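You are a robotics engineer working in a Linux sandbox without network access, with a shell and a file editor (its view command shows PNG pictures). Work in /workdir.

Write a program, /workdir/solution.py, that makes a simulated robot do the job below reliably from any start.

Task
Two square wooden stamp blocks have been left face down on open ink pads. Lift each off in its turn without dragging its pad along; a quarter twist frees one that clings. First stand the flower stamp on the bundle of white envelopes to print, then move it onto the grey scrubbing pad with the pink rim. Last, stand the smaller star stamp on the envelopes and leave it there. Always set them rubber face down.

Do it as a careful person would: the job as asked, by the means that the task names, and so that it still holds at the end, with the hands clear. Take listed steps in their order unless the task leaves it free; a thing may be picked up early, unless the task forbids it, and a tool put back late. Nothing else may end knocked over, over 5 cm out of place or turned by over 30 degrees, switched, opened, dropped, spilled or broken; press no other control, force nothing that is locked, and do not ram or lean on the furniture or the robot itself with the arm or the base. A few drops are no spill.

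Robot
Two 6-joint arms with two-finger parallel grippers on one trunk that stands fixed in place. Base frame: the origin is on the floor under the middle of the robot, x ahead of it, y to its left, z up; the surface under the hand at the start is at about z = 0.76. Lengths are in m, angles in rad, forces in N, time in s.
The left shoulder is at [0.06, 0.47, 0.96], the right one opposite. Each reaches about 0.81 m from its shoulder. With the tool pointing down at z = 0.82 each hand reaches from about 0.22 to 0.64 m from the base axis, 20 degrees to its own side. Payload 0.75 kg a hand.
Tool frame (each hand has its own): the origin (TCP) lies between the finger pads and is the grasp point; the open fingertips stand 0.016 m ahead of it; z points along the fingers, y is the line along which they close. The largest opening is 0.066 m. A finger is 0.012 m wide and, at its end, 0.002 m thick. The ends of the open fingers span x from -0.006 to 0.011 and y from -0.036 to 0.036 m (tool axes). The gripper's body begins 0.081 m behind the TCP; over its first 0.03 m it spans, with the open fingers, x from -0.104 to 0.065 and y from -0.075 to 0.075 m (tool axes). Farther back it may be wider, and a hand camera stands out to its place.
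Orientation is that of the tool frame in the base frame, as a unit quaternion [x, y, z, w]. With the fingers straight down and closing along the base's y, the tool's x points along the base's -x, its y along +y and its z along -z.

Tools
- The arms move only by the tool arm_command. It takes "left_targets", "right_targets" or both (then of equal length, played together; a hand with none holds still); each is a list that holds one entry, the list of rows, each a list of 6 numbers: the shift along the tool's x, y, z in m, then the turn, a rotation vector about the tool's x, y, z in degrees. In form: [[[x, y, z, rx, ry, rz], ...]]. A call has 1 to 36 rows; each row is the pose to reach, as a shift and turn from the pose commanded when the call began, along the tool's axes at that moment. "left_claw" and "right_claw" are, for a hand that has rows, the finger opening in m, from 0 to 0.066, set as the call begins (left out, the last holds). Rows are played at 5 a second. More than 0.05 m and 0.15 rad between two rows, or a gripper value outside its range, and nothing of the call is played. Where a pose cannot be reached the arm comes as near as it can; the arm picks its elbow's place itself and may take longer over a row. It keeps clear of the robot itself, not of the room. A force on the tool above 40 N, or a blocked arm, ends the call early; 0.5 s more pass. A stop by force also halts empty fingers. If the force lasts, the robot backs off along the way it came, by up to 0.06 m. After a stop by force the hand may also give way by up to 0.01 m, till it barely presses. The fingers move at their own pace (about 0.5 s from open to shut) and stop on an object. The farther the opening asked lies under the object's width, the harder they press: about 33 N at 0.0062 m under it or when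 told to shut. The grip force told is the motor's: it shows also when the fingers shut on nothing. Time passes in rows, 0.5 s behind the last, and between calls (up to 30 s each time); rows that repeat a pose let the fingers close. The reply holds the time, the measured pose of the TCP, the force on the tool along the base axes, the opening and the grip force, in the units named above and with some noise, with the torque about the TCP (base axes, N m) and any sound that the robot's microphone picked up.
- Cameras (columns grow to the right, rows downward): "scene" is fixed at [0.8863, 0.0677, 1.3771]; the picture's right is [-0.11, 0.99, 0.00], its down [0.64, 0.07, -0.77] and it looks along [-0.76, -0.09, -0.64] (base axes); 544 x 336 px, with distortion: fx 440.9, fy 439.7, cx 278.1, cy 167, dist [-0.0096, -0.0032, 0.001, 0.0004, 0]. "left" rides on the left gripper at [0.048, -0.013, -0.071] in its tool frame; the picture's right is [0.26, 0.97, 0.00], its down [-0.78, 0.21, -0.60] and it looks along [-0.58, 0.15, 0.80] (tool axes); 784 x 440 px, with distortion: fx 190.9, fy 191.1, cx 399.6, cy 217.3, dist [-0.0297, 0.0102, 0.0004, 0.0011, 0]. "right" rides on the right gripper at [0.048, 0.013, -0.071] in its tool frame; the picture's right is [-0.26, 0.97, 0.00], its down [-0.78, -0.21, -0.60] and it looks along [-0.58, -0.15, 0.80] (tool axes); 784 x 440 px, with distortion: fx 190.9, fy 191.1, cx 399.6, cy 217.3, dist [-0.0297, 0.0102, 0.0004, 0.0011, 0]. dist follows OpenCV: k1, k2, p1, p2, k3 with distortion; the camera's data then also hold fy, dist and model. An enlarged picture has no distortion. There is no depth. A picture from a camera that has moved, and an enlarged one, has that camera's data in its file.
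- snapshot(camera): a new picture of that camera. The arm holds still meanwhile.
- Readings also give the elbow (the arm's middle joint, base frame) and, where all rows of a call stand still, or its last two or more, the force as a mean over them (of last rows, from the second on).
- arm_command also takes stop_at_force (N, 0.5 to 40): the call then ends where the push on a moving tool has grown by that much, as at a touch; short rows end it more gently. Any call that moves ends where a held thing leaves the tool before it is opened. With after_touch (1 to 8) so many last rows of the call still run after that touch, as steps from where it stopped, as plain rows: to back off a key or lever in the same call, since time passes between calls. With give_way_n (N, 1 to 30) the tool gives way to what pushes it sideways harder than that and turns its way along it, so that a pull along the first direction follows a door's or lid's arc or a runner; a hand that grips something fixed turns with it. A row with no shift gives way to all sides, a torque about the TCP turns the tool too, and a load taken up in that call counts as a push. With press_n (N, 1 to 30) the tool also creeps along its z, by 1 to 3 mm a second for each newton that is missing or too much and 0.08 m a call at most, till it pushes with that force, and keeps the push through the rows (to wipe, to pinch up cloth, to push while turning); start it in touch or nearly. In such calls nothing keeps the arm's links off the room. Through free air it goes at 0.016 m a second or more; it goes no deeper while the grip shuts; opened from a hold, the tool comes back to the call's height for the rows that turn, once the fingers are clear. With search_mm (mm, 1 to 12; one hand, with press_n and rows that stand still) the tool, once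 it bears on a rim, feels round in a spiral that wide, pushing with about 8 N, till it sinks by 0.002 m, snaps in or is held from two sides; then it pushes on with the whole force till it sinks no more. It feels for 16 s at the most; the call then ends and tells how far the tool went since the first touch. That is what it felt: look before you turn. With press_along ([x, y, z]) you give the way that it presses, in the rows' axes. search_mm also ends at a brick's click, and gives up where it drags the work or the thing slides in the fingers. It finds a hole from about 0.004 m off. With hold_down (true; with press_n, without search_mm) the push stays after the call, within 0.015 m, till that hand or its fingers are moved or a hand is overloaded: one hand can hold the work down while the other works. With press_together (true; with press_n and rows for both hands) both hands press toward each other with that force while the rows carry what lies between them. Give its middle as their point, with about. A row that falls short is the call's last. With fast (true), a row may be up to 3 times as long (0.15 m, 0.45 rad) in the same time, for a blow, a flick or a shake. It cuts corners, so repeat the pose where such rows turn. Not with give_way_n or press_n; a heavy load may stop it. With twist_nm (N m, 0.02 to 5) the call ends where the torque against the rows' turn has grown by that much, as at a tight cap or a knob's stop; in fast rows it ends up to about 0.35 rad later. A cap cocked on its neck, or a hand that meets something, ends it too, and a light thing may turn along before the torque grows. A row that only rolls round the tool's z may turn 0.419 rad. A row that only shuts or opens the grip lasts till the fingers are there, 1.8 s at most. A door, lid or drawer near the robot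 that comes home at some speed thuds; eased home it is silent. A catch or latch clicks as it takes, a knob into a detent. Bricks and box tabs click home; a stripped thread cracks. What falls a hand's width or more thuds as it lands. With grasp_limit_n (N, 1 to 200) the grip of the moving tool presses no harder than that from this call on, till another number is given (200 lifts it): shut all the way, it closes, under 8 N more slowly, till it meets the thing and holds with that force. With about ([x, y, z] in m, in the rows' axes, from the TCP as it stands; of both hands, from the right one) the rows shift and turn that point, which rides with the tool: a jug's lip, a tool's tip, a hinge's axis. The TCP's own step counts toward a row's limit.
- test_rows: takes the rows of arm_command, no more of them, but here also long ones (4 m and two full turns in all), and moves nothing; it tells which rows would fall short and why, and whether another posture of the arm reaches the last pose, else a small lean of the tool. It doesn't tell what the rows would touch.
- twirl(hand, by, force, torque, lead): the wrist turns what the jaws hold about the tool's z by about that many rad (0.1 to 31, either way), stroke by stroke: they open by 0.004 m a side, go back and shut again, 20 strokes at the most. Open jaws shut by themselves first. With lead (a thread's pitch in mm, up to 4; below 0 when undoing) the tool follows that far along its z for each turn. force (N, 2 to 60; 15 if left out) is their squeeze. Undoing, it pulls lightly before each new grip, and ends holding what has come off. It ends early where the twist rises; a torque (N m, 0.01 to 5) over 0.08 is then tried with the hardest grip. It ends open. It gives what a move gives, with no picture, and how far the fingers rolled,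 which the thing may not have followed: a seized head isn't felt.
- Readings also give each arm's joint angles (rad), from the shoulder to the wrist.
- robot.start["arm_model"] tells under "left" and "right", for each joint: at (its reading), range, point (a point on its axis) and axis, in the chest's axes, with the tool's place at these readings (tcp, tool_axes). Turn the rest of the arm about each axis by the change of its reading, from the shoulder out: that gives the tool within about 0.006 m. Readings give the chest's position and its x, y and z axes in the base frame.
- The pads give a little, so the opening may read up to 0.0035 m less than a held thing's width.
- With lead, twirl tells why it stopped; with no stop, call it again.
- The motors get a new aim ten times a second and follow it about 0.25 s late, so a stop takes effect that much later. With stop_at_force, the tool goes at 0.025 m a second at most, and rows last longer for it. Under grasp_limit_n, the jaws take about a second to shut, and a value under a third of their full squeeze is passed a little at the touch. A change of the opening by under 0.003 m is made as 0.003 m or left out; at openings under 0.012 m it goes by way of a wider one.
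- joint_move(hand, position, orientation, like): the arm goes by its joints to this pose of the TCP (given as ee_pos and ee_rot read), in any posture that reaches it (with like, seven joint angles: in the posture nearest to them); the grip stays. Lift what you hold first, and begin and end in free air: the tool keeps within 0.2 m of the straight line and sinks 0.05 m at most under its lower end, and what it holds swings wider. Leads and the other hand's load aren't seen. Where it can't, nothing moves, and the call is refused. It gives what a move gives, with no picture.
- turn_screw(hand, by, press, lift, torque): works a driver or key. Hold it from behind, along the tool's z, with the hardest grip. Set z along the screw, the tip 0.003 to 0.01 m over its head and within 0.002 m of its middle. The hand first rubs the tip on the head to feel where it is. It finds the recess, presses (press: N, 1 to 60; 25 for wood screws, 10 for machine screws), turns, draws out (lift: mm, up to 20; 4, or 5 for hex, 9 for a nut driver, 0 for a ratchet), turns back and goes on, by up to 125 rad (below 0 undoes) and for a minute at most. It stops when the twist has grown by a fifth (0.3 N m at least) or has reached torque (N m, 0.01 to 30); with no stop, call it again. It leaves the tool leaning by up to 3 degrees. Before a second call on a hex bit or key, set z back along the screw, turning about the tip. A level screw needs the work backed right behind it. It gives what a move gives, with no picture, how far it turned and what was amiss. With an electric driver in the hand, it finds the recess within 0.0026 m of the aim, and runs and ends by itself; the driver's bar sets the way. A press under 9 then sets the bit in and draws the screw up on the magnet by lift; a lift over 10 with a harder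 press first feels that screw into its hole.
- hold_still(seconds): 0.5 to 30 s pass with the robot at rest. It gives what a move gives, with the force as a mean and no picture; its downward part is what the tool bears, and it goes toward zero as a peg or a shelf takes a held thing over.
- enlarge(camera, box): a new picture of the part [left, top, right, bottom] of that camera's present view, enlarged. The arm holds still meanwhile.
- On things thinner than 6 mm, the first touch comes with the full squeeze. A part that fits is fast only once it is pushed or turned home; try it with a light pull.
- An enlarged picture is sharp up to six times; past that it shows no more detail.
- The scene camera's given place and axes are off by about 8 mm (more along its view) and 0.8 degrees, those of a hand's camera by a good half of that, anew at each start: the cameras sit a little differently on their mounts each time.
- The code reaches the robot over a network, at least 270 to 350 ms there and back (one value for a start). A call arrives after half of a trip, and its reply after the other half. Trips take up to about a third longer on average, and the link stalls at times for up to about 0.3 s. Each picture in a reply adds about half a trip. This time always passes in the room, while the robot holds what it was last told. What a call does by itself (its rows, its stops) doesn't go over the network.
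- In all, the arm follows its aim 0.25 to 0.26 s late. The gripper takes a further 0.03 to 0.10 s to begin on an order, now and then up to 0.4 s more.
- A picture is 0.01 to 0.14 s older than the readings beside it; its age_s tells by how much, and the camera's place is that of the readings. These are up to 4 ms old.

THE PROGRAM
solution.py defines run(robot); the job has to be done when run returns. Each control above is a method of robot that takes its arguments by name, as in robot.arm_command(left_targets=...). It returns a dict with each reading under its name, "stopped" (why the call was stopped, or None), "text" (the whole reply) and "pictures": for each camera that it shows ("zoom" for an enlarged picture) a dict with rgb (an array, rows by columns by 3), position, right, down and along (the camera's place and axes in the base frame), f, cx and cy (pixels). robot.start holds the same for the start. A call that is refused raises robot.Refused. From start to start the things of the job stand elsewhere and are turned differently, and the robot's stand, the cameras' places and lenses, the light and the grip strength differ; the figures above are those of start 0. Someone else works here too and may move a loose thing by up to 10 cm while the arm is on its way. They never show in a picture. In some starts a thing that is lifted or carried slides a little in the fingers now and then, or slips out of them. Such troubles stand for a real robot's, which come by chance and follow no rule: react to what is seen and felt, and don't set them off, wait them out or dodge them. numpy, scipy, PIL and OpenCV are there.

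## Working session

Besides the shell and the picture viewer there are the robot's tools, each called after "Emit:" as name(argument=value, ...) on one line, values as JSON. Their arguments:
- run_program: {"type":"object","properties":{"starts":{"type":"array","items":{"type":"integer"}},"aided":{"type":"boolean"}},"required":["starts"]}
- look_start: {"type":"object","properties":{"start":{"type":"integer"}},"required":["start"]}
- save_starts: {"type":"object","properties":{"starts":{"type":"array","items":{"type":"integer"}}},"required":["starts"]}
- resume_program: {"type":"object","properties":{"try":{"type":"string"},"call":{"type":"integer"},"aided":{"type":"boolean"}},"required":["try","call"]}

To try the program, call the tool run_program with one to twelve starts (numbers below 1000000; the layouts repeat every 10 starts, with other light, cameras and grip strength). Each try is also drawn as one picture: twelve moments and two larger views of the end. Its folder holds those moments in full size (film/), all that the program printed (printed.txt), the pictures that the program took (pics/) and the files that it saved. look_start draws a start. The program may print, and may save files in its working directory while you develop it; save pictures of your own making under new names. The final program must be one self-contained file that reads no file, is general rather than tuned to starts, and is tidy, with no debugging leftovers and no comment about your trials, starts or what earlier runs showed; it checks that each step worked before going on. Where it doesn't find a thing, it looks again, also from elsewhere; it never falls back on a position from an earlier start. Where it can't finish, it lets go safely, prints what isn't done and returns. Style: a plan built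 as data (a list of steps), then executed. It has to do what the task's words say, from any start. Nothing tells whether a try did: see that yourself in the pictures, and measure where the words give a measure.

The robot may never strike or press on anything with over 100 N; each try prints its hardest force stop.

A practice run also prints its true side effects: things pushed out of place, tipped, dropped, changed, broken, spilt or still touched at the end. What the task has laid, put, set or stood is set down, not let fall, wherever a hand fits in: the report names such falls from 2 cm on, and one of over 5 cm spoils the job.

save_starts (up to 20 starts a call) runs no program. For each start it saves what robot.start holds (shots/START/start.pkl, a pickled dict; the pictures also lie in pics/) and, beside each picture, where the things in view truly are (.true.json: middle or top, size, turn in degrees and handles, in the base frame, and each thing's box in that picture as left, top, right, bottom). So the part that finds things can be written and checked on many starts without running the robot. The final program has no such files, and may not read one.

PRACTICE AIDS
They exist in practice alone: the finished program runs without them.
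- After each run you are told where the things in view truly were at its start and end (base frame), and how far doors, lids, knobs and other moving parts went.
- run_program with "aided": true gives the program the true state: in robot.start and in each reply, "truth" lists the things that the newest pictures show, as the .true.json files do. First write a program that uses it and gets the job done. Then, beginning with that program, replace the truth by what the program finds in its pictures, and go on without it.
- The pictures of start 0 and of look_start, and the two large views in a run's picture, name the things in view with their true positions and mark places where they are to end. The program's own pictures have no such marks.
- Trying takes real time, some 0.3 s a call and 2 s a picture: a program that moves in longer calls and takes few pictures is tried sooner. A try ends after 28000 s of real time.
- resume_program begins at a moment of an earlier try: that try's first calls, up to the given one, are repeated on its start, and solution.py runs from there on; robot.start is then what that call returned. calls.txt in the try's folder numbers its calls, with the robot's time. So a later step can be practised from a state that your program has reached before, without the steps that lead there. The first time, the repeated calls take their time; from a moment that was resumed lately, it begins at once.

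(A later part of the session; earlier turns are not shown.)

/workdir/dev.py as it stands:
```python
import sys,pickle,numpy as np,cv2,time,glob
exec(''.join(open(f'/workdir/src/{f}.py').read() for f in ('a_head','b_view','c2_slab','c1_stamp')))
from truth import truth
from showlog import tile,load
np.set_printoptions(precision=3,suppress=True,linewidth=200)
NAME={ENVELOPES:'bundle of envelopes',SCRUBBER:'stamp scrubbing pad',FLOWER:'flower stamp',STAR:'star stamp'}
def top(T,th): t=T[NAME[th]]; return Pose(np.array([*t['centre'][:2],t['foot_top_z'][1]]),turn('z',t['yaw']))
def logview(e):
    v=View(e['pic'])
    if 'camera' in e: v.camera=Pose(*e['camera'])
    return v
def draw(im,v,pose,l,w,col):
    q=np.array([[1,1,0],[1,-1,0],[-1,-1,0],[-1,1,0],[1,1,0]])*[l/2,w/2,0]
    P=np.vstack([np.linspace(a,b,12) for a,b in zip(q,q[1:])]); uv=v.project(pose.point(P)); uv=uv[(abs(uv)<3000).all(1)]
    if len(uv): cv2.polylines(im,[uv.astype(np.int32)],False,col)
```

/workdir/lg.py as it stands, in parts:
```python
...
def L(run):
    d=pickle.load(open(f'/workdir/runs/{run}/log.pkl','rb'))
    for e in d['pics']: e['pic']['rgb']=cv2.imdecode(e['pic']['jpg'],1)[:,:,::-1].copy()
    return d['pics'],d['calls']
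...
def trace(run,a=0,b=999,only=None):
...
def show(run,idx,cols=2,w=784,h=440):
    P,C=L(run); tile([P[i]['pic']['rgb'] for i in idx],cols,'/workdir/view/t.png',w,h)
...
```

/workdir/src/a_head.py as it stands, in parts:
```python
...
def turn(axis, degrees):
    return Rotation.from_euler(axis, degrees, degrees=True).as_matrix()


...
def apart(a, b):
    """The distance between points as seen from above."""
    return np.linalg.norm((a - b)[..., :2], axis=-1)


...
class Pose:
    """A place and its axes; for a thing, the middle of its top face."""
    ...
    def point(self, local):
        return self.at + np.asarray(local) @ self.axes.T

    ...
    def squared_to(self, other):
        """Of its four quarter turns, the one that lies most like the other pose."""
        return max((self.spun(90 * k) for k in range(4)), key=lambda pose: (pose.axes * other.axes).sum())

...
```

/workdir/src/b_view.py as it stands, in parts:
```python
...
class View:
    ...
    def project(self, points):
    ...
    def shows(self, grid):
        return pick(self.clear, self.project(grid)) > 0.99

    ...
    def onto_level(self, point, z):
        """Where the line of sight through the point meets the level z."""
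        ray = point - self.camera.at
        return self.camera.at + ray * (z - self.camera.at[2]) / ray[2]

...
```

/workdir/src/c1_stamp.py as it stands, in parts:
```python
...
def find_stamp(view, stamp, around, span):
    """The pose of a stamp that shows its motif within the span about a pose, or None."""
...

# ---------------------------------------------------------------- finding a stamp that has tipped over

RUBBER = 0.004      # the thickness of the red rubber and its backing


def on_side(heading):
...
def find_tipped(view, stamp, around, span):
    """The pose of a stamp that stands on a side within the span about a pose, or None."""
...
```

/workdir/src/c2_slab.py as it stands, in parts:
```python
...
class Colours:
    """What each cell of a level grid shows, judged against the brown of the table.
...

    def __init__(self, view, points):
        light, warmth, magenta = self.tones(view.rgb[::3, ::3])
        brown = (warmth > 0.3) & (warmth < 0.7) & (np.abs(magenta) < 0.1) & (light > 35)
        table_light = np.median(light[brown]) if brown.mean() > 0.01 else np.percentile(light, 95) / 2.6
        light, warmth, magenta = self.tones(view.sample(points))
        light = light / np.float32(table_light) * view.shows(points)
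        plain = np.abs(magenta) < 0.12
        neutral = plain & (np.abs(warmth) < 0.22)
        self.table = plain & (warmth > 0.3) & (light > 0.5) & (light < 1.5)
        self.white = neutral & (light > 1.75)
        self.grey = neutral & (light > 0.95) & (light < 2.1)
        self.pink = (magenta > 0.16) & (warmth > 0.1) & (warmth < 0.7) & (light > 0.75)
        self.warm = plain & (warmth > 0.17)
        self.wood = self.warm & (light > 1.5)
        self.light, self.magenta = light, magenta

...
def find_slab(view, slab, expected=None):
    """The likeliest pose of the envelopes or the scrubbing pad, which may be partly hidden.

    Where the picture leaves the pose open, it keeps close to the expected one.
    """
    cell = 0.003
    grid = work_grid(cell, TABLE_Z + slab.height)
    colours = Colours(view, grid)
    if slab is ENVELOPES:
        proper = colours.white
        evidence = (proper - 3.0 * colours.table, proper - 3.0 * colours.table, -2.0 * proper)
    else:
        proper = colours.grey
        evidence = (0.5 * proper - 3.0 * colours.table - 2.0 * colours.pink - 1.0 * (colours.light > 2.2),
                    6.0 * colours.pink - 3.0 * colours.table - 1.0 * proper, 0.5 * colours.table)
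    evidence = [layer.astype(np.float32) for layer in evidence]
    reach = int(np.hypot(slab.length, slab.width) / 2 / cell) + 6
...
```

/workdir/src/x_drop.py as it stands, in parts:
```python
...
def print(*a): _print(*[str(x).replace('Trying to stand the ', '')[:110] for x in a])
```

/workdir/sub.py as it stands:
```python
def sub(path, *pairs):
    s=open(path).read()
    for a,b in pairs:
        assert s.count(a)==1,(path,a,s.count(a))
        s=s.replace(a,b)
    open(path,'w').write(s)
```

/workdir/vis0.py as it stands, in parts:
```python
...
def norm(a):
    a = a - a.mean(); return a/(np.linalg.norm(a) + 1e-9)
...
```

Emit:
run_program(starts=[30,32,33,34,35,39], aided=true)

```text
start 30: the program ran to its end; ended at 620 s after 297 calls; force stops 0; side effects: stamp star tipped; star stamp was let fall 3 cm into its place; picture: runs/014_start30/film.png
truly, at the start (base frame, m): flower stamp middle [0.47, 0.17, 0.787], turned -90.0 degrees; bundle of envelopes middle [0.307, 0.049, 0.767], turned 69.0 degrees; stamp scrubbing pad middle [0.402, -0.149, 0.767], turned 3.0 degrees; star stamp middle [0.48, 0.04, 0.787], turned -90.0 degrees; blue ink pad middle [0.47, 0.17, 0.768], turned -90.0 degrees; red ink pad middle [0.48, 0.04, 0.768], turned -90.0 degrees; blending tool for blue ink middle [0.603, 0.194, 0.773], turned -84.0 degrees; white card with a blue corner middle [0.589, 0.276, 0.761], its own corners [[0.52, 0.331, 0.76], [0.519, 0.223, 0.76], [0.659, 0.222, 0.76], [0.659, 0.33, 0.76]], 100% lying open; blue foam pad middle [0.642, 0.199, 0.779], turned -84.0 degrees; ink roller middle [0.567, -0.17, 0.767], turned -90.0 degrees
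truly, at the end (base frame, m): flower stamp middle [0.403, -0.149, 0.786], turned -135.0 degrees; bundle of envelopes middle [0.303, 0.049, 0.767], turned 70.0 degrees; stamp scrubbing pad middle [0.403, -0.149, 0.767], turned 3.0 degrees; star stamp middle [0.527, 0.254, 0.78], turned -172.0 degrees; embosser lever middle [0.567, -0.49, 0.875], turned to -0.0 degrees (shut 0.0, open 33.0); blue ink pad middle [0.478, 0.174, 0.768], turned -86.0 degrees; white card with a blue corner middle [0.59, 0.277, 0.76], its own corners [[0.52, 0.331, 0.76], [0.52, 0.223, 0.76], [0.659, 0.222, 0.76], [0.66, 0.33, 0.76]], 100% lying open; craft heat tool middle [0.596, -0.285, 0.785], turned -90.0 degrees; ink roller middle [0.567, -0.17, 0.767], turned -90.0 degrees; heat tool switch middle [0.655, -0.286, 0.815], turned to -12.0 degrees (shut -12.0, open 12.0); seal embosser middle [0.587, -0.49, 0.803], turned -90.0 degrees; blending tool for blue ink middle [0.603, 0.194, 0.773], turned -84.0 degrees; embosser die middle [0.61, -0.49, 0.783], slid to -0.0 (shut 0.0, open 0.008); red ink pad middle [0.478, 0.04, 0.768], turned -90.0 degrees; blue foam pad middle [0.642, 0.199, 0.779], turned -84.0 degrees; rubber roller middle [0.635, -0.17, 0.776], turned to 1.8 degrees (shut 0.0, open 360.0)
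truly, parts that move: embosser lever turns from 0 (shut) to 33 (open) degrees: -0 at the start, -0 to -0 on the way, -0 at the end; heat tool switch turns from -12 (shut) to 12 (open) degrees: -12 at the start, -12 to -12 on the way, -12 at the end; embosser die slides from 0 (shut) to 8 (open) mm: -0 at the start, -0 to -0 on the way, -0 at the end; rubber roller turns from 0 (shut) to 360 (open) degrees: 1.8 at the start, 1.8 to 1.8 on the way, 1.8 at the end
DROP flow [0.428 0.145 0.779] -68.0 23
flower stamp on the envelopes: dropped.
DROP flow [ 0.378 -0.101  0.784] -132.0 27
flower stamp on the scrubbing pad: dropped.
DROP star [0.405 0.088 0.787] -4.0 113
star stamp on the envelopes: dropped.
star stamp on the envelopes: the hand does not get over the envelopes.
star stamp on the envelopes: the hand does not get over the envelopes.
star stamp on the envelopes: the hand does not get over the envelopes.
star stamp on the envelopes: the hand does not get over the envelopes.
star stamp on the envelopes: the hand does not get over the envelopes.
star stamp on the envelopes: the hand does not get over the envelopes.
star stamp on the envelopes: the hand does not get over the envelopes.
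star stamp on the envelopes: the hand does not get over the envelopes.
star stamp on the envelopes: the hand does not get over the envelopes.
While withdrawing: a pose is out of the arm's reach.
Not done: stand the star stamp on the envelopes.

start 32: the program ran to its end; ended at 233 s after 152 calls; force stops 0; side effects: none; picture: runs/014_start32/film.png
truly, at the start (base frame, m): flower stamp middle [0.47, 0.17, 0.787], turned -90.0 degrees; bundle of envelopes middle [0.292, 0.139, 0.767], turned -94.0 degrees; stamp scrubbing pad middle [0.359, -0.15, 0.767], turned -24.0 degrees; star stamp middle [0.48, 0.04, 0.787], turned -90.0 degrees; blue ink pad middle [0.47, 0.17, 0.768], turned -90.0 degrees; red ink pad middle [0.48, 0.04, 0.768], turned -90.0 degrees; white card with a blue corner middle [0.589, 0.276, 0.761], its own corners [[0.52, 0.331, 0.76], [0.519, 0.223, 0.76], [0.659, 0.222, 0.76], [0.659, 0.33, 0.76]], 100% lying open; blending tool for blue ink middle [0.603, 0.194, 0.773], turned -84.0 degrees; ink roller middle [0.567, -0.17, 0.767], turned -90.0 degrees; blue foam pad middle [0.642, 0.199, 0.779], turned -84.0 degrees; rubber roller middle [0.635, -0.17, 0.776], turned to 1.8 degrees (shut 0.0, open 360.0); craft heat tool middle [0.596, -0.285, 0.785], turned -90.0 degrees; heat tool switch middle [0.655, -0.286, 0.815], turned to -12.0 degrees (shut -12.0, open 12.0)
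truly, at the end (base frame, m): flower stamp middle [0.358, -0.152, 0.786], turned -43.0 degrees; bundle of envelopes middle [0.293, 0.137, 0.767], turned -94.0 degrees; stamp scrubbing pad middle [0.359, -0.15, 0.767], turned -24.0 degrees; star stamp middle [0.293, 0.154, 0.786], turned -47.0 degrees; embosser lever middle [0.567, -0.49, 0.875], turned to -0.0 degrees (shut 0.0, open 33.0); blue ink pad middle [0.469, 0.171, 0.768], turned -90.0 degrees; craft heat tool middle [0.596, -0.285, 0.785], turned -90.0 degrees; white card with a blue corner middle [0.589, 0.276, 0.761], its own corners [[0.52, 0.331, 0.76], [0.519, 0.223, 0.76], [0.659, 0.222, 0.76], [0.659, 0.33, 0.76]], 100% lying open; ink roller middle [0.567, -0.17, 0.767], turned -90.0 degrees; heat tool switch middle [0.655, -0.286, 0.815], turned to -12.0 degrees (shut -12.0, open 12.0); seal embosser middle [0.587, -0.49, 0.803], turned -90.0 degrees; embosser die middle [0.61, -0.49, 0.783], slid to -0.0 (shut 0.0, open 0.008); blending tool for blue ink middle [0.603, 0.194, 0.773], turned -84.0 degrees; red ink pad middle [0.48, 0.041, 0.768], turned -90.0 degrees; blue foam pad middle [0.642, 0.199, 0.779], turned -84.0 degrees; rubber roller middle [0.635, -0.17, 0.776], turned to 1.8 degrees (shut 0.0, open 360.0)
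truly, parts that move: rubber roller turns from 0 (shut) to 360 (open) degrees: 1.8 at the start, 1.8 to 1.8 on the way, 1.8 at the end; heat tool switch turns from -12 (shut) to 12 (open) degrees: -12 at the start, -12 to -12 on the way, -12 at the end; embosser die slides from 0 (shut) to 8 (open) mm: -0 at the start, -0 to -0 on the way, -0 at the end; embosser lever turns from 0 (shut) to 33 (open) degrees: -0 at the start, -0 to -0 on the way, -0 at the end
DROP flow [0.327 0.142 0.786] -90.0 0
flower stamp on the envelopes: dropped.
DROP flow [0.299 0.059 0.786] -15.0 0
flower stamp on the scrubbing pad: dropped.
DROP star [0.33  0.133 0.786] -88.0 0
star stamp on the envelopes: dropped.
Done: both stamps stand where they should.

start 33: the program ran to its end; ended at 344 s after 205 calls; force stops 0; side effects: none; picture: runs/014_start33/film.png
truly, at the start (base frame, m): flower stamp middle [0.47, 0.07, 0.787], turned -90.0 degrees; bundle of envelopes middle [0.281, 0.014, 0.767], turned -106.0 degrees; stamp scrubbing pad middle [0.362, -0.19, 0.767], turned -160.0 degrees; star stamp middle [0.48, -0.06, 0.787], turned -90.0 degrees; blue ink pad middle [0.47, 0.07, 0.768], turned -90.0 degrees; red ink pad middle [0.48, -0.06, 0.768], turned -90.0 degrees; ink roller middle [0.567, -0.27, 0.767], turned -90.0 degrees; blending tool for blue ink middle [0.603, 0.094, 0.773], turned -84.0 degrees; white card with a blue corner middle [0.589, 0.176, 0.761], its own corners [[0.52, 0.231, 0.76], [0.519, 0.123, 0.76], [0.659, 0.122, 0.76], [0.659, 0.23, 0.76]], 100% lying open; blue foam pad middle [0.642, 0.099, 0.779], turned -84.0 degrees; rubber roller middle [0.635, -0.27, 0.776], turned to 1.8 degrees (shut 0.0, open 360.0);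 craft heat tool middle [0.596, -0.385, 0.785], turned -90.0 degrees; heat tool switch middle [0.655, -0.386, 0.815], turned to -12.0 degrees (shut -12.0, open 12.0)
truly, at the end (base frame, m): flower stamp middle [0.339, -0.146, 0.783], turned -43.0 degrees; bundle of envelopes middle [0.281, 0.014, 0.767], turned -106.0 degrees; stamp scrubbing pad middle [0.362, -0.191, 0.767], turned -160.0 degrees; star stamp middle [0.495, -0.049, 0.787], turned -83.0 degrees; ink roller middle [0.567, -0.27, 0.767], turned -90.0 degrees; craft heat tool middle [0.596, -0.385, 0.785], turned -90.0 degrees; embosser lever middle [0.567, -0.59, 0.875], turned to -0.0 degrees (shut 0.0, open 33.0); heat tool switch middle [0.655, -0.386, 0.815], turned to -12.0 degrees (shut -12.0, open 12.0); blue ink pad middle [0.475, 0.069, 0.768], turned -86.0 degrees; rubber roller middle [0.635, -0.27, 0.776], turned to 1.8 degrees (shut 0.0, open 360.0); red ink pad middle [0.489, -0.058, 0.768], turned -87.0 degrees; white card with a blue corner middle [0.589, 0.176, 0.761], its own corners [[0.52, 0.231, 0.76], [0.519, 0.123, 0.76], [0.659, 0.122, 0.76], [0.659, 0.23, 0.76]], 100% lying open; blank white card middle [0.575, 0.525, 0.761], its own corners [[0.503, 0.575, 0.76], [0.508, 0.467, 0.76], [0.648, 0.475, 0.76], [0.642, 0.582, 0.76]], 100% lying open; blue ink pad lid middle [0.684, 0.351, 0.767], turned -64.0 degrees
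truly, parts that move: rubber roller turns from 0 (shut) to 360 (open) degrees: 1.8 at the start, 1.8 to 1.8 on the way, 1.8 at the end; heat tool switch turns from -12 (shut) to 12 (open) degrees: -12 at the start, -12 to -12 on the way, -12 at the end; embosser lever turns from 0 (shut) to 33 (open) degrees: -0 at the start, -0 to -0 on the way, -0 at the end
DROP flow [0.43  0.011 0.783] -103.0 90
flower stamp on the envelopes: dropped.
DROP flow [ 0.339 -0.146  0.783] -43.0 29
flower stamp on the scrubbing pad: dropped.
flower stamp on the envelopes: the right hand does not see the flower stamp where it was.
flower stamp on the envelopes: the right hand does not see the flower stamp where it was.
flower stamp on the envelopes: the fingers do not hold the flower stamp.
flower stamp on the envelopes: the fingers do not hold the flower stamp.
flower stamp on the envelopes: the right hand does not see the flower stamp where it was.
flower stamp on the envelopes: no hand reaches both the flower stamp and the envelopes.
flower stamp on the envelopes: no hand reaches both the flower stamp and the envelopes.
flower stamp on the envelopes: the right hand does not see the flower stamp where it was.
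flower stamp on the envelopes: the right hand does not see the flower stamp where it was.
Not done: stand the flower stamp on the scrubbing pad.
Not done: stand the star stamp on the envelopes.

start 34: the program ran to its end; ended at 261 s after 170 calls; force stops 0; side effects: none; picture: runs/014_start34/film.png
truly, at the start (base frame, m): flower stamp middle [0.47, 0.17, 0.787], turned -90.0 degrees; bundle of envelopes middle [0.29, 0.095, 0.767], turned -85.0 degrees; stamp scrubbing pad middle [0.401, -0.155, 0.767], turned 147.0 degrees; star stamp middle [0.48, 0.04, 0.787], turned -90.0 degrees; blue ink pad middle [0.47, 0.17, 0.768], turned -90.0 degrees; white card with a blue corner middle [0.589, 0.276, 0.761], its own corners [[0.52, 0.331, 0.76], [0.519, 0.223, 0.76], [0.659, 0.222, 0.76], [0.659, 0.33, 0.76]], 100% lying open; blending tool for blue ink middle [0.603, 0.194, 0.773], turned -84.0 degrees; red ink pad middle [0.48, 0.04, 0.768], turned -90.0 degrees; blue foam pad middle [0.642, 0.199, 0.779], turned -84.0 degrees; ink roller middle [0.567, -0.17, 0.767], turned -90.0 degrees; blue ink pad lid middle [0.684, 0.451, 0.767], turned -64.0 degrees; rubber roller middle [0.635, -0.17, 0.776], turned to 1.8 degrees (shut 0.0, open 360.0); craft heat tool middle [0.596, -0.285, 0.785], turned -90.0 degrees; heat tool switch middle [0.655, -0.286, 0.815], turned to -12.0 degrees (shut -12.0, open 12.0); teal ink pad lid middle [0.8, 0.26, 0.772], turned -87.0 degrees; teal ink pad middle [0.8, 0.26, 0.768], turned -87.0 degrees
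truly, at the end (base frame, m): flower stamp middle [0.405, -0.151, 0.786], turned -132.0 degrees; bundle of envelopes middle [0.29, 0.095, 0.767], turned -84.0 degrees; stamp scrubbing pad middle [0.403, -0.152, 0.767], turned 147.0 degrees; star stamp middle [0.291, 0.106, 0.786], turned -152.0 degrees; embosser lever middle [0.567, -0.49, 0.875], turned to -0.0 degrees (shut 0.0, open 33.0); blue ink pad middle [0.477, 0.172, 0.768], turned -85.0 degrees; white card with a blue corner middle [0.589, 0.276, 0.761], its own corners [[0.52, 0.331, 0.76], [0.519, 0.223, 0.76], [0.659, 0.222, 0.76], [0.659, 0.33, 0.76]], 100% lying open; craft heat tool middle [0.596, -0.285, 0.785], turned -90.0 degrees; ink roller middle [0.567, -0.17, 0.767], turned -90.0 degrees; heat tool switch middle [0.655, -0.286, 0.815], turned to -12.0 degrees (shut -12.0, open 12.0); blending tool for blue ink middle [0.603, 0.194, 0.773], turned -84.0 degrees; seal embosser middle [0.587, -0.49, 0.803], turned -90.0 degrees; embosser die middle [0.61, -0.49, 0.783], slid to -0.0 (shut 0.0, open 0.008); red ink pad middle [0.483, 0.039, 0.768], turned -91.0 degrees; blue foam pad middle [0.642, 0.199, 0.779], turned -84.0 degrees; rubber roller middle [0.635, -0.17, 0.776], turned to 1.8 degrees (shut 0.0, open 360.0)
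truly, parts that move: rubber roller turns from 0 (shut) to 360 (open) degrees: 1.8 at the start, 1.8 to 1.8 on the way, 1.8 at the end; heat tool switch turns from -12 (shut) to 12 (open) degrees: -12 at the start, -12 to -12 on the way, -12 at the end; embosser lever turns from 0 (shut) to 33 (open) degrees: -0 at the start, -0 to -0 on the way, -0 at the end; embosser die slides from 0 (shut) to 8 (open) mm: -0 at the start, -0 to -0 on the way, -0 at the end
DROP flow [0.424 0.135 0.772] -85.0 1
flower stamp on the envelopes: dropped.
DROP flow [0.307 0.037 0.786] -118.0 0
flower stamp on the scrubbing pad: dropped.
DROP star [0.418 0.056 0.779] -90.0 90
star stamp on the envelopes: dropped.
Done: both stamps stand where they should.

start 35: the program ran to its end; ended at 256 s after 161 calls; force stops 0; side effects: none; picture: runs/014_start35/film.png
truly, at the start (base frame, m): flower stamp middle [0.47, 0.17, 0.787], turned -90.0 degrees; bundle of envelopes middle [0.336, 0.165, 0.767], turned -98.0 degrees; stamp scrubbing pad middle [0.402, -0.107, 0.767], turned -128.0 degrees; star stamp middle [0.48, 0.04, 0.787], turned -90.0 degrees; red ink pad middle [0.48, 0.04, 0.768], turned -90.0 degrees; ink roller middle [0.567, -0.17, 0.767], turned -90.0 degrees; blue ink pad middle [0.47, 0.17, 0.768], turned -90.0 degrees; rubber roller middle [0.635, -0.17, 0.776], turned to 1.8 degrees (shut 0.0, open 360.0); craft heat tool middle [0.596, -0.285, 0.785], turned -90.0 degrees; heat tool switch middle [0.655, -0.286, 0.815], turned to -12.0 degrees (shut -12.0, open 12.0); blending tool for blue ink middle [0.603, 0.194, 0.773], turned -84.0 degrees; white card with a blue corner middle [0.589, 0.276, 0.761], its own corners [[0.52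, 0.331, 0.76], [0.519, 0.223, 0.76], [0.659, 0.222, 0.76], [0.659, 0.33, 0.76]], 100% lying open; blue foam pad middle [0.642, 0.199, 0.779], turned -84.0 degrees
truly, at the end (base frame, m): flower stamp middle [0.431, 0.148, 0.78], turned -96.0 degrees; bundle of envelopes middle [0.336, 0.165, 0.767], turned -98.0 degrees; stamp scrubbing pad middle [0.402, -0.107, 0.767], turned -128.0 degrees; star stamp middle [0.461, 0.027, 0.787], turned -55.0 degrees; embosser lever middle [0.567, -0.49, 0.875], turned to -0.0 degrees (shut 0.0, open 33.0); blue ink pad middle [0.475, 0.172, 0.768], turned -87.0 degrees; white card with a blue corner middle [0.589, 0.276, 0.761], its own corners [[0.52, 0.331, 0.76], [0.519, 0.223, 0.76], [0.659, 0.222, 0.76], [0.659, 0.33, 0.76]], 100% lying open; craft heat tool middle [0.596, -0.285, 0.785], turned -90.0 degrees; ink roller middle [0.567, -0.17, 0.767], turned -90.0 degrees; heat tool switch middle [0.655, -0.286, 0.815], turned to -12.0 degrees (shut -12.0, open 12.0); seal embosser middle [0.587, -0.49, 0.803], turned -90.0 degrees; embosser die middle [0.61, -0.49, 0.783], slid to -0.0 (shut 0.0, open 0.008); blending tool for blue ink middle [0.603, 0.194, 0.773], turned -84.0 degrees; red ink pad middle [0.468, 0.036, 0.768], turned -84.0 degrees; blue foam pad middle [0.642, 0.199, 0.779], turned -84.0 degrees; rubber roller middle [0.635, -0.17, 0.776], turned to 1.8 degrees (shut 0.0, open 360.0)
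truly, parts that move: rubber roller turns from 0 (shut) to 360 (open) degrees: 1.8 at the start, 1.8 to 1.8 on the way, 1.8 at the end; heat tool switch turns from -12 (shut) to 12 (open) degrees: -12 at the start, -12 to -12 on the way, -12 at the end; embosser lever turns from 0 (shut) to 33 (open) degrees: -0 at the start, -0 to -0 on the way, -0 at the end; embosser die slides from 0 (shut) to 8 (open) mm: -0 at the start, -0 to -0 on the way, -0 at the end
DROP flow [0.431 0.148 0.78 ] -96.0 26
flower stamp on the envelopes: dropped.
flower stamp on the envelopes: the left hand does not see the flower stamp where it was.
flower stamp on the envelopes: no hand reaches both the flower stamp and the envelopes.
flower stamp on the envelopes: the left hand does not see the flower stamp where it was.
flower stamp on the envelopes: the fingers do not hold the flower stamp.
flower stamp on the envelopes: a pose is out of the arm's reach.
flower stamp on the envelopes: no hand reaches both the flower stamp and the envelopes.
flower stamp on the envelopes: a pose is out of the arm's reach.
flower stamp on the envelopes: no hand reaches both the flower stamp and the envelopes.
flower stamp on the envelopes: no hand reaches both the flower stamp and the envelopes.
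Not done: stand the flower stamp on the envelopes.
Not done: stand the flower stamp on the scrubbing pad.
Not done: stand the star stamp on the envelopes.

start 39: the program ran to its end; ended at 311 s after 202 calls; force stops 0; side effects: none; picture: runs/014_start39/film.png
truly, at the start (base frame, m): flower stamp middle [0.47, 0.07, 0.787], turned -90.0 degrees; bundle of envelopes middle [0.35, 0.096, 0.767], turned 88.0 degrees; stamp scrubbing pad middle [0.302, -0.192, 0.767], turned -51.0 degrees; star stamp middle [0.48, -0.06, 0.787], turned -90.0 degrees; blue ink pad middle [0.47, 0.07, 0.768], turned -90.0 degrees; red ink pad middle [0.48, -0.06, 0.768], turned -90.0 degrees; white card with a blue corner middle [0.589, 0.177, 0.761], its own corners [[0.52, 0.231, 0.76], [0.519, 0.123, 0.76], [0.659, 0.122, 0.76], [0.659, 0.23, 0.76]], 100% lying open; ink roller middle [0.567, -0.27, 0.767], turned -90.0 degrees; blending tool for blue ink middle [0.603, 0.094, 0.773], turned -84.0 degrees; blue foam pad middle [0.642, 0.099, 0.779], turned -84.0 degrees; rubber roller middle [0.635, -0.27, 0.776], turned to 1.8 degrees (shut 0.0, open 360.0); craft heat tool middle [0.596, -0.385, 0.785], turned -90.0 degrees
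truly, at the end (base frame, m): flower stamp middle [0.3, -0.193, 0.786], turned -39.0 degrees; bundle of envelopes middle [0.352, 0.098, 0.767], turned 88.0 degrees; stamp scrubbing pad middle [0.301, -0.192, 0.767], turned -50.0 degrees; star stamp middle [0.355, 0.104, 0.786], turned -170.0 degrees; ink roller middle [0.567, -0.27, 0.767], turned -90.0 degrees; craft heat tool middle [0.596, -0.385, 0.785], turned -90.0 degrees; embosser lever middle [0.568, -0.59, 0.875], turned to -0.0 degrees (shut 0.0, open 33.0); blue ink pad middle [0.47, 0.069, 0.768], turned -90.0 degrees; heat tool switch middle [0.655, -0.386, 0.815], turned to -12.0 degrees (shut -12.0, open 12.0); white card with a blue corner middle [0.589, 0.177, 0.761], its own corners [[0.52, 0.231, 0.76], [0.519, 0.123, 0.76], [0.659, 0.122, 0.76], [0.659, 0.23, 0.76]], 100% lying open; red ink pad middle [0.48, -0.063, 0.768], turned -91.0 degrees; rubber roller middle [0.635, -0.27, 0.776], turned to 1.8 degrees (shut 0.0, open 360.0); blank white card middle [0.575, 0.525, 0.761], its own corners [[0.502, 0.575, 0.76], [0.508, 0.467, 0.76], [0.648, 0.475, 0.76], [0.642, 0.583, 0.76]], 100% lying open; blue ink pad lid middle [0.684, 0.351, 0.767], turned -64.0 degrees
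truly, parts that move: rubber roller turns from 0 (shut) to 360 (open) degrees: 1.8 at the start, 1.8 to 1.8 on the way, 1.8 at the end; embosser lever turns from 0 (shut) to 33 (open) degrees: -0 at the start, -0 to -0 on the way, -0 at the end; heat tool switch turns from -12 (shut) to 12 (open) degrees: -12 at the start, -12 to -12 on the way, -12 at the end
DROP flow [0.396 0.068 0.786] -90.0 0
flower stamp on the envelopes: dropped.
DROP flow [ 0.3   -0.142  0.786] -29.0 0
flower stamp on the scrubbing pad: dropped.
flower stamp on the scrubbing pad: the right hand does not see the flower stamp where it was.
DROP star [ 0.414 -0.035  0.779] -144.0 90
star stamp on the envelopes: dropped.
star stamp on the envelopes: the star stamp does not stand squarely on the envelopes.
Done: both stamps stand where they should.
```

```bash
cd /workdir && python3 lg.py 014_start35 24 75 | cut -c1-150; python3 - <<'EOF'
from lg import *
P,C=L('014_start35')
idx=[i for i,e in enumerate(P) if e['call']>26 and (e['zoom'] or 'sight' in e['tag'])][:6]
print([(i,P[i]['tag'][-30:]) for i in idx])
show('014_start35',idx)
EOF
```

```text
24 deliver/carry/glide/claw l [426,157,821] w66  F[431,148,780] -96/26 b[475,172,768] -87/0 
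25 deliver/carry/glide/claw l [426,157,822] w0  
26 recover/release/claw l [426,156,822] w66  
27 recover/rise_to/glide/glide l [425,156,870] w66 miss[-1,0,1]  
28 locate/search pic15 scene  
29 locate/search/search_stamp/enlarge pic16 scene zoom  
30 locate/search/search_stamp/enlarge pic17 scene zoom  
31 locate/search/search_stamp/enlarge pic18 scene zoom  
32 locate/search/search_stamp/enlarge pic19 scene zoom  
33 locate/search/search_stamp/enlarge pic20 scene zoom  
34 fetch/go_to_see/travel/glide/glide l [472,128,882] w66 miss[-1,1,-1]  
35 fetch/sight pic21 left  
36 fetch/sight/enlarge/enlarge pic22 left zoom  
37 locate/search pic23 scene  
38 locate/search/search_stamp/enlarge pic24 scene zoom  
39 locate/search/search_stamp/enlarge pic25 scene zoom  
40 locate/search/search_stamp/enlarge pic26 scene zoom  
41 locate/search/search_stamp/enlarge pic27 scene zoom  
42 locate/search/search_stamp/enlarge pic28 scene zoom  
43 fetch/go_to_see/travel/glide/glide l [488,45,886] w66 miss[-1,0,0]  
44 fetch/sight pic29 left  
45 fetch/sight/enlarge/enlarge pic30 left zoom  
46 locate/search pic31 scene  
47 locate/search/search_stamp/enlarge pic32 scene zoom  
48 locate/search/search_stamp/enlarge pic33 scene zoom  
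49 locate/search/search_stamp/enlarge pic34 scene zoom  
50 locate/search/search_stamp/enlarge pic35 scene zoom  
51 locate/search/search_stamp/enlarge pic36 scene zoom  
52 ints/make_room_for/park/travel/glide/glide l [320,332,1020] w66 miss[0,2,0]  
53 locate/search pic37 scene  
54 fetch/go_to_see/travel/glide/glide l [487,46,886] w66 miss[-1,1,1]  
55 fetch/sight pic38 left  
56 fetch/sight/enlarge/enlarge pic39 left zoom  
57 fetch/close_in/travel/glide/glide l [467,47,869] w66 miss[-1,2,-1]  
58 fetch/close_in/settle l [468,46,838] w66 miss[0,1,1]  
59 fetch/close_in/home_on/sight pic40 left  
60 tch/close_in/home_on/sight/enlarge/enlarge pic41 left zoom  
61 fetch/close_in/home_on/settle l [475,52,836] w66 miss[-1,1,-1]  
62 fetch/close_in/home_on/sight pic42 left  
63 tch/close_in/home_on/sight/enlarge/enlarge pic43 left zoom  
64 recover/rise_to/glide/glide l [474,53,872] w66 miss[-1,1,2]  
65 locate/search pic44 scene  
66 locate/search/search_stamp/enlarge pic45 scene zoom  
67 locate/search/search_stamp/enlarge pic46 scene zoom  
68 locate/search/search_stamp/enlarge pic47 scene zoom  
69 locate/search/search_stamp/enlarge pic48 scene zoom  
70 locate/search/search_stamp/enlarge pic49 scene zoom  
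71 ints/make_room_for/park/travel/glide/glide l [320,330,1020] w66 miss[0,-1,0]  
72 locate/search pic50 scene  
73 fetch/go_to_see/travel/glide/glide l [487,46,884] w66 miss[-2,1,-2]  
74 fetch/sight pic51 left  
75 fetch/sight/enlarge/enlarge pic52 left zoom  
[(16, 'te/search/search_stamp/enlarge'), (17, 'te/search/search_stamp/enlarge'), (18, 'te/search/search_stamp/enlarge'), (19, 'te/search/search_stamp/enlarge'), (20, 'te/search/search_stamp/enlarge'), (21, 'fetch/sight')]
```

View /workdir/view/t.png

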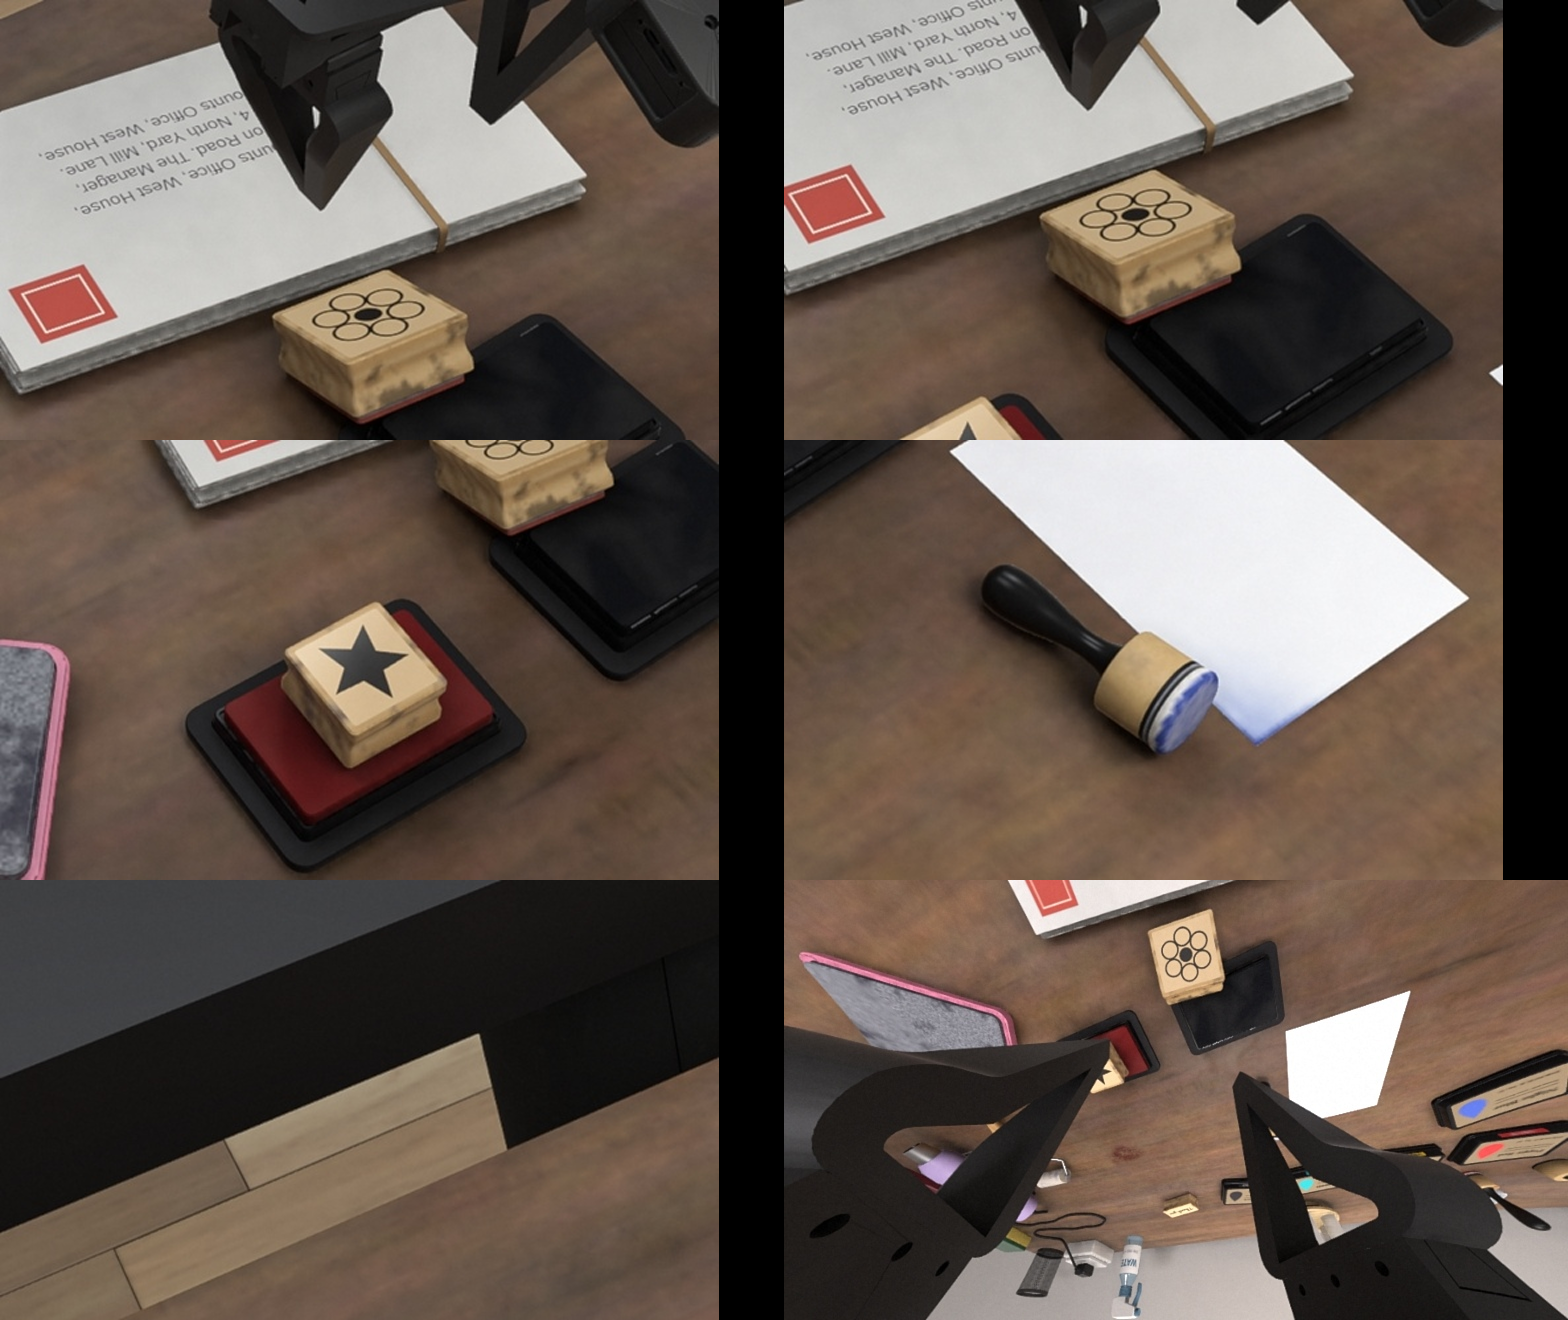

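```bash
cd /workdir && python3 - <<'EOF'
from lg import *
P,C=L('014_start30')
k=[i for i,c in enumerate(C) if 'glide/claw' in c['tag']][-1]
print(k); trace('014_start30',k,k+42)
idx=[i for i,e in enumerate(P) if e['call']>k and ('sight' in e['tag'] or 'load' in e['tag'])][:6]
print([(i,P[i]['tag'][-30:]) for i in idx])
show('014_start30',idx)
EOF
```

```text
143
143 deliver/carry/glide/claw l [382,48,827] w0  
144 recover/release/claw l [382,48,828] w66  
145 recover/rise_to/glide/glide l [381,49,869] w66 miss[-1,1,-1]  
146 locate/search pic73 scene  
147 locate/search/search_stamp/enlarge pic74 scene zoom  
148 locate/search/search_stamp/enlarge pic75 scene zoom  
149 locate/search/search_stamp/enlarge pic76 scene zoom  
150 locate/search/search_stamp/enlarge pic77 scene zoom  
151 locate/search/search_stamp/enlarge pic78 scene zoom  
152 locate/search/search_stamp/enlarge pic79 scene zoom  
153 locate/search/search_stamp/enlarge pic80 scene zoom  
154 fetch/go_to_see/travel/glide/glide l [440,70,896] w66 miss[-1,1,1]  
155 fetch/sight pic81 left  
156 fetch/sight/enlarge/enlarge pic82 left zoom  
157 fetch/close_in/travel/glide/glide l [421,98,871] w66 miss[0,1,1]  
158 fetch/close_in/settle l [422,99,827] w66 miss[1,2,0]  
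159 fetch/close_in/home_on/sight pic83 left  
160 tch/close_in/home_on/sight/enlarge/enlarge pic84 left zoom  
161 fetch/close_in/descend/settle l [420,102,790] w66 miss[-1,3,-2]  
162 fetch/close_in/descend/settle l [421,100,793] w66 miss[-1,2,-1]  
163 fetch/grip/claw l [421,98,794] w36  S[400,84,791] 17/119 E[303,49,767] 70/0 
164 h/lift_off/look_behind_load/look_past_load pic85 left  
165 fetch/lift_off/lift_to/rise_to/glide/glide l [420,98,804] w36 miss[0,0,0]  S[400,84,802] 16/119 
166 h/lift_off/look_behind_load/look_past_load pic86 left  
167 deliver/carry/lift_to/rise_to/glide/glide l [420,98,834] w36 miss[-1,1,-1]  S[399,85,832] 16/119 
168 deliver/carry/glide/glide l [298,54,834] w36 miss[-1,1,-1]  S[273,50,816] 173/67 
169 deliver/look_past_load pic87 left  
170 deliver/carry/glide/glide l [603,309,834] w36 miss[-1,1,0]  S[586,297,817] -156/65 
171 deliver/look_past_load pic88 left  
172 deliver/carry/glide/glide l [544,265,833] w36 miss[-1,2,-1]  S[524,254,816] -163/66 
173 deliver/look_past_load pic89 left  
174 deliver/locate/search pic90 scene  
175 deliver/carry/glide/glide l [295,54,836] w36 miss[0,1,1]  S[271,50,818] 172/67 
176 deliver/look_past_load pic91 left  
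177 deliver/carry/glide/glide l [600,306,835] w36 miss[-1,1,0]  S[583,294,818] -156/66 
178 deliver/look_past_load pic92 left  
179 deliver/carry/glide/glide l [540,264,833] w36 miss[-2,1,-2]  S[519,253,815] -163/67 
180 deliver/look_past_load pic93 left  
181 deliver/locate/search pic94 scene  
182 deliver/carry/glide/glide l [295,54,837] w36 miss[0,1,2]  S[270,50,819] 172/67 
183 deliver/look_past_load pic95 left  
184 deliver/carry/glide/glide l [600,308,834] w36 miss[-2,2,-1]  S[582,296,817] -156/66 
185 deliver/look_past_load pic96 left  
[(81, 'fetch/sight'), (82, 'fetch/sight/enlarge/enlarge'), (83, 'fetch/close_in/home_on/sight'), (84, '/home_on/sight/enlarge/enlarge'), (85, 'ook_behind_load/look_past_load'), (86, 'ook_behind_load/look_past_load')]
```

View /workdir/view/t.png

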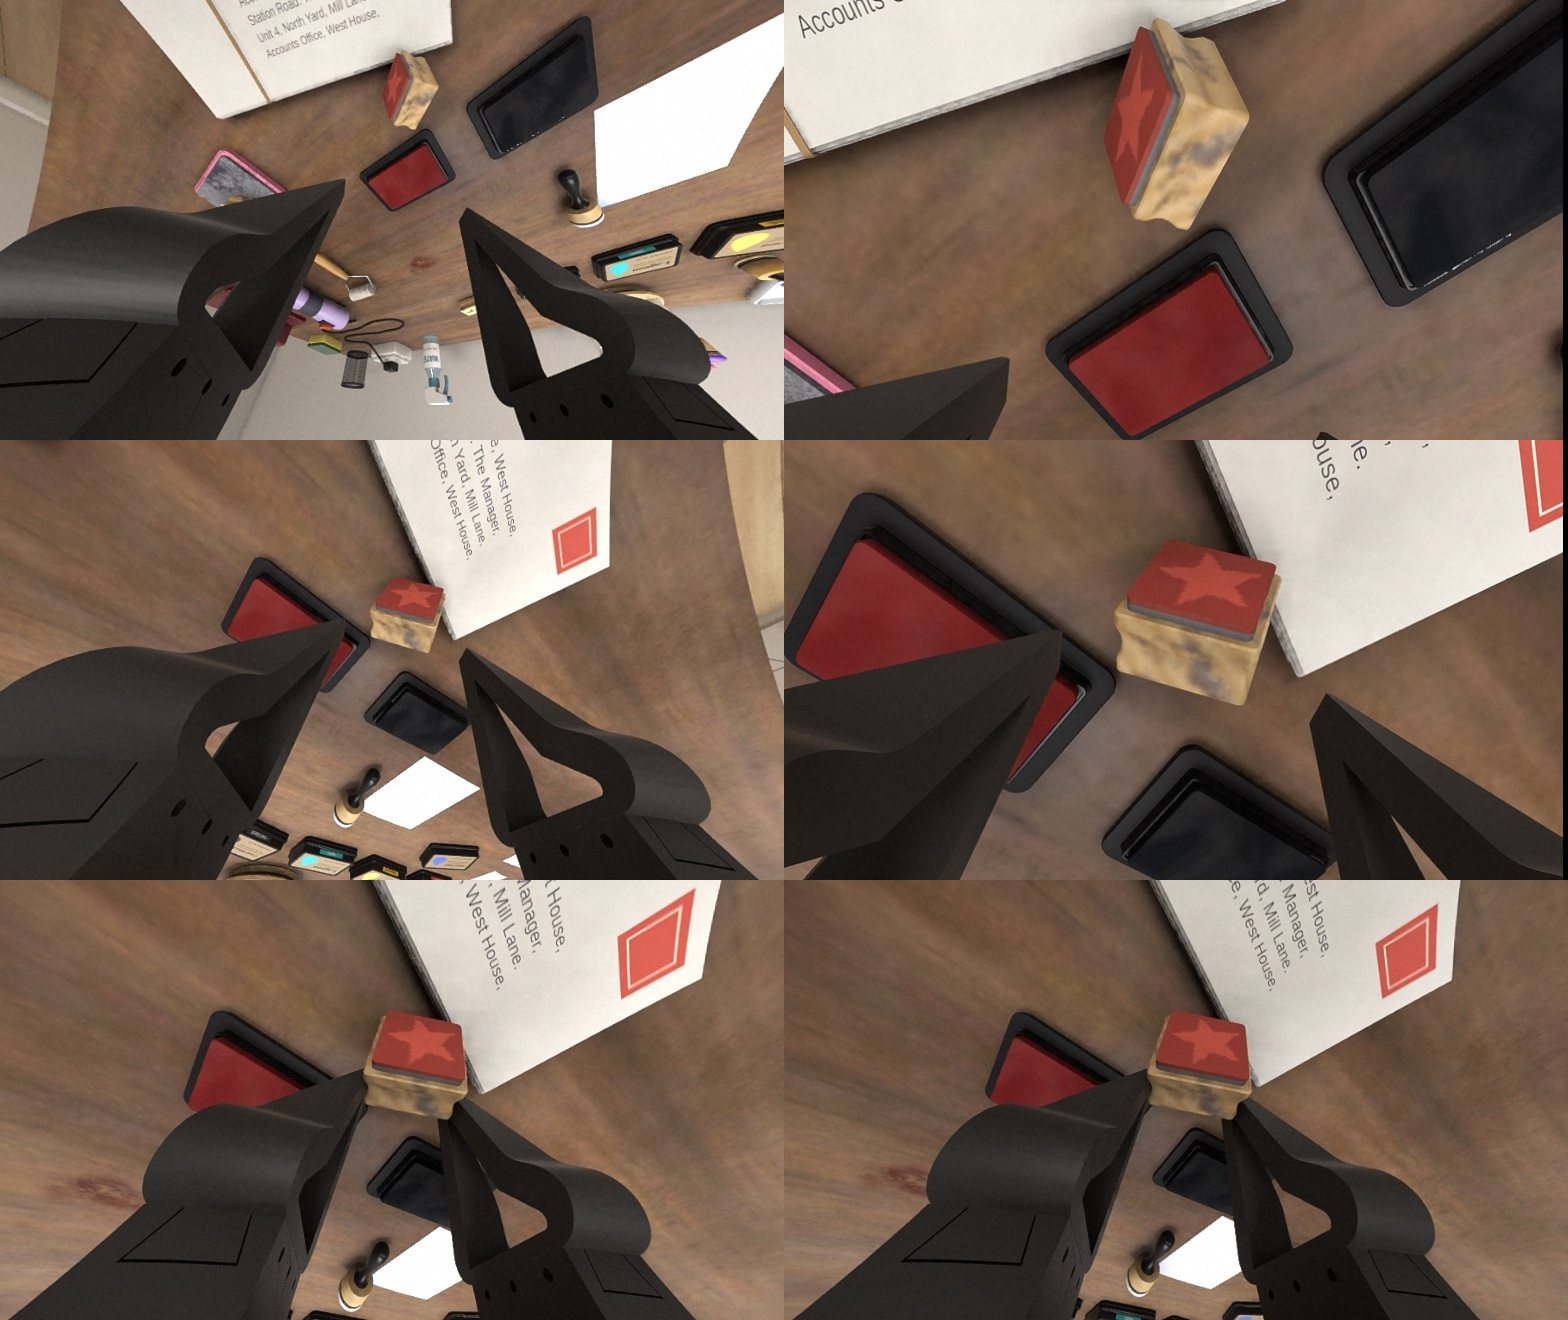

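```bash
cd /workdir && python3 - <<'EOF'
from sub import sub
sub('src/c1_stamp.py',
('# ---------------------------------------------------------------- finding a stamp that has tipped over\n','# ---------------------------------------------------------------- finding a stamp that has fallen\n'),
('''RUBBER = 0.004      # the thickness of the red rubber and its backing
''','''RUBBER = 0.004      # the thickness of the red rubber and its backing
LEANINGS = [turn("z", way) @ turn("y", 25) for way in range(0, 360, 45)]    # as on the edge of a slab
'''))
open('src/c1_stamp.py','a').write('''

def find_fallen(view, stamp, around, span):
    """The pose of a stamp that may stand level, lean on an edge or stand on a side; or None."""
    for axes in (np.eye(3), *LEANINGS):
        top = find_stamp(view, stamp, Pose(around.at, axes), span)
        if top is not None:
            return top.squared_to(around)
    return find_tipped(view, stamp, around, span)
''')
sub('src/c2_slab.py',
('''    def __init__(self, view, points):
''','''    def __init__(self, view, points, usable=True):
'''),
("light = light / np.float32(table_light) * view.shows(points)","light = light / np.float32(table_light) * (view.shows(points) & usable)"),
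('''    colours = Colours(view, grid)
    if slab is ENVELOPES:''','''    seen_steeply = apart(grid, view.camera.at) < 3 * (view.camera.at[2] - grid[..., 2])
    colours = Colours(view, grid, seen_steeply)
    if slab is ENVELOPES:'''))
EOF
cat > t16.py <<'EOF'
from lg import *
from multiprocessing import Pool
def work(a):
    run,i=a; e=LOG[run][i]; v=logview(e); out=[]
    for st in STAMPS:
        t=e['truth'][NAME[st]]; c=np.array(t['centre']); tl=t.get('tilt',0)
        if tl<10 or np.abs(v.project(c)-v.size/2).max()>130: continue
        t0=time.time(); p=find_fallen(v,st,Pose(c+[.008,-.006,.012],np.eye(3)),.05)
        if p is None: out.append(f'{run[9:]} {i} {e["cam"][0]} {st.name[0]} {tl}: none'); continue
        ctr=p.point([0,0,-.012]); ctr=v.onto_level(ctr,c[2]) if e['cam']=='scene' else ctr
        out.append(f'{run[9:]} {i} {e["cam"][0]} {st.name[0]} {tl}: {p.slope:.0f} d{np.linalg.norm(ctr-c)*1e3:.0f} {time.time()-t0:.0f}s')
    return out
LOG={r[5:]:L(r[5:])[0] for r in sorted(glob.glob('runs/014*'))}
jobs=[];seen=set()
for r,P in LOG.items():
    for i,e in enumerate(P):
        if e['zoom'] and any(e['truth'].get(NAME[s],{}).get('tilt',0)>10 for s in STAMPS):
            key=(r,e['cam'],tuple(np.round(np.array(e['pic']['along'])*20)),tuple(np.round(np.array(e['pic']['position'])*30)),round(e['pic']['cx']/100),tuple(e['truth'][NAME[s]].get('tilt',0) for s in STAMPS))
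            if key not in seen: seen.add(key); jobs.append((r,i))
print(len(jobs)); cv2.setNumThreads(1)
with Pool(4) as p: print('; '.join(o for x in p.map(work,jobs) for o in x))
EOF
nproc; OMP_NUM_THREADS=1 timeout 550 python3 t16.py
```

```text
2
78
30 16 s f 23: 22 d10 5s; 30 32 l f 23: 13 d5 0s; 30 50 s f 27: none; 30 74 s s 113: 90 d14 12s; 30 75 s s 113: 90 d14 12s; 30 82 l s 113: 90 d11 12s; 30 84 l s 113: 90 d16 12s; 33 16 s f 90: 90 d33 9s; 33 17 s f 90: none; 33 21 r f 90: 90 d2 12s; 33 37 s f 29: 30 d22 3s; 34 63 s s 90: 90 d12 12s; 34 68 l s 90: 90 d3 13s; 35 16 s f 26: 26 d12 5s; 35 22 l f 26: 26 d7 0s; 35 109 s f 26: none; 39 60 s s 90: none; 39 71 r s 90: 90 d7 9s; 39 73 r s 90: 90 d7 5s; 39 78 r s 58: 90 d18 5s; 39 80 s s 58: none; 39 81 s s 58: 90 d22 5s; 39 86 l s 58: 58 d2 2s
```

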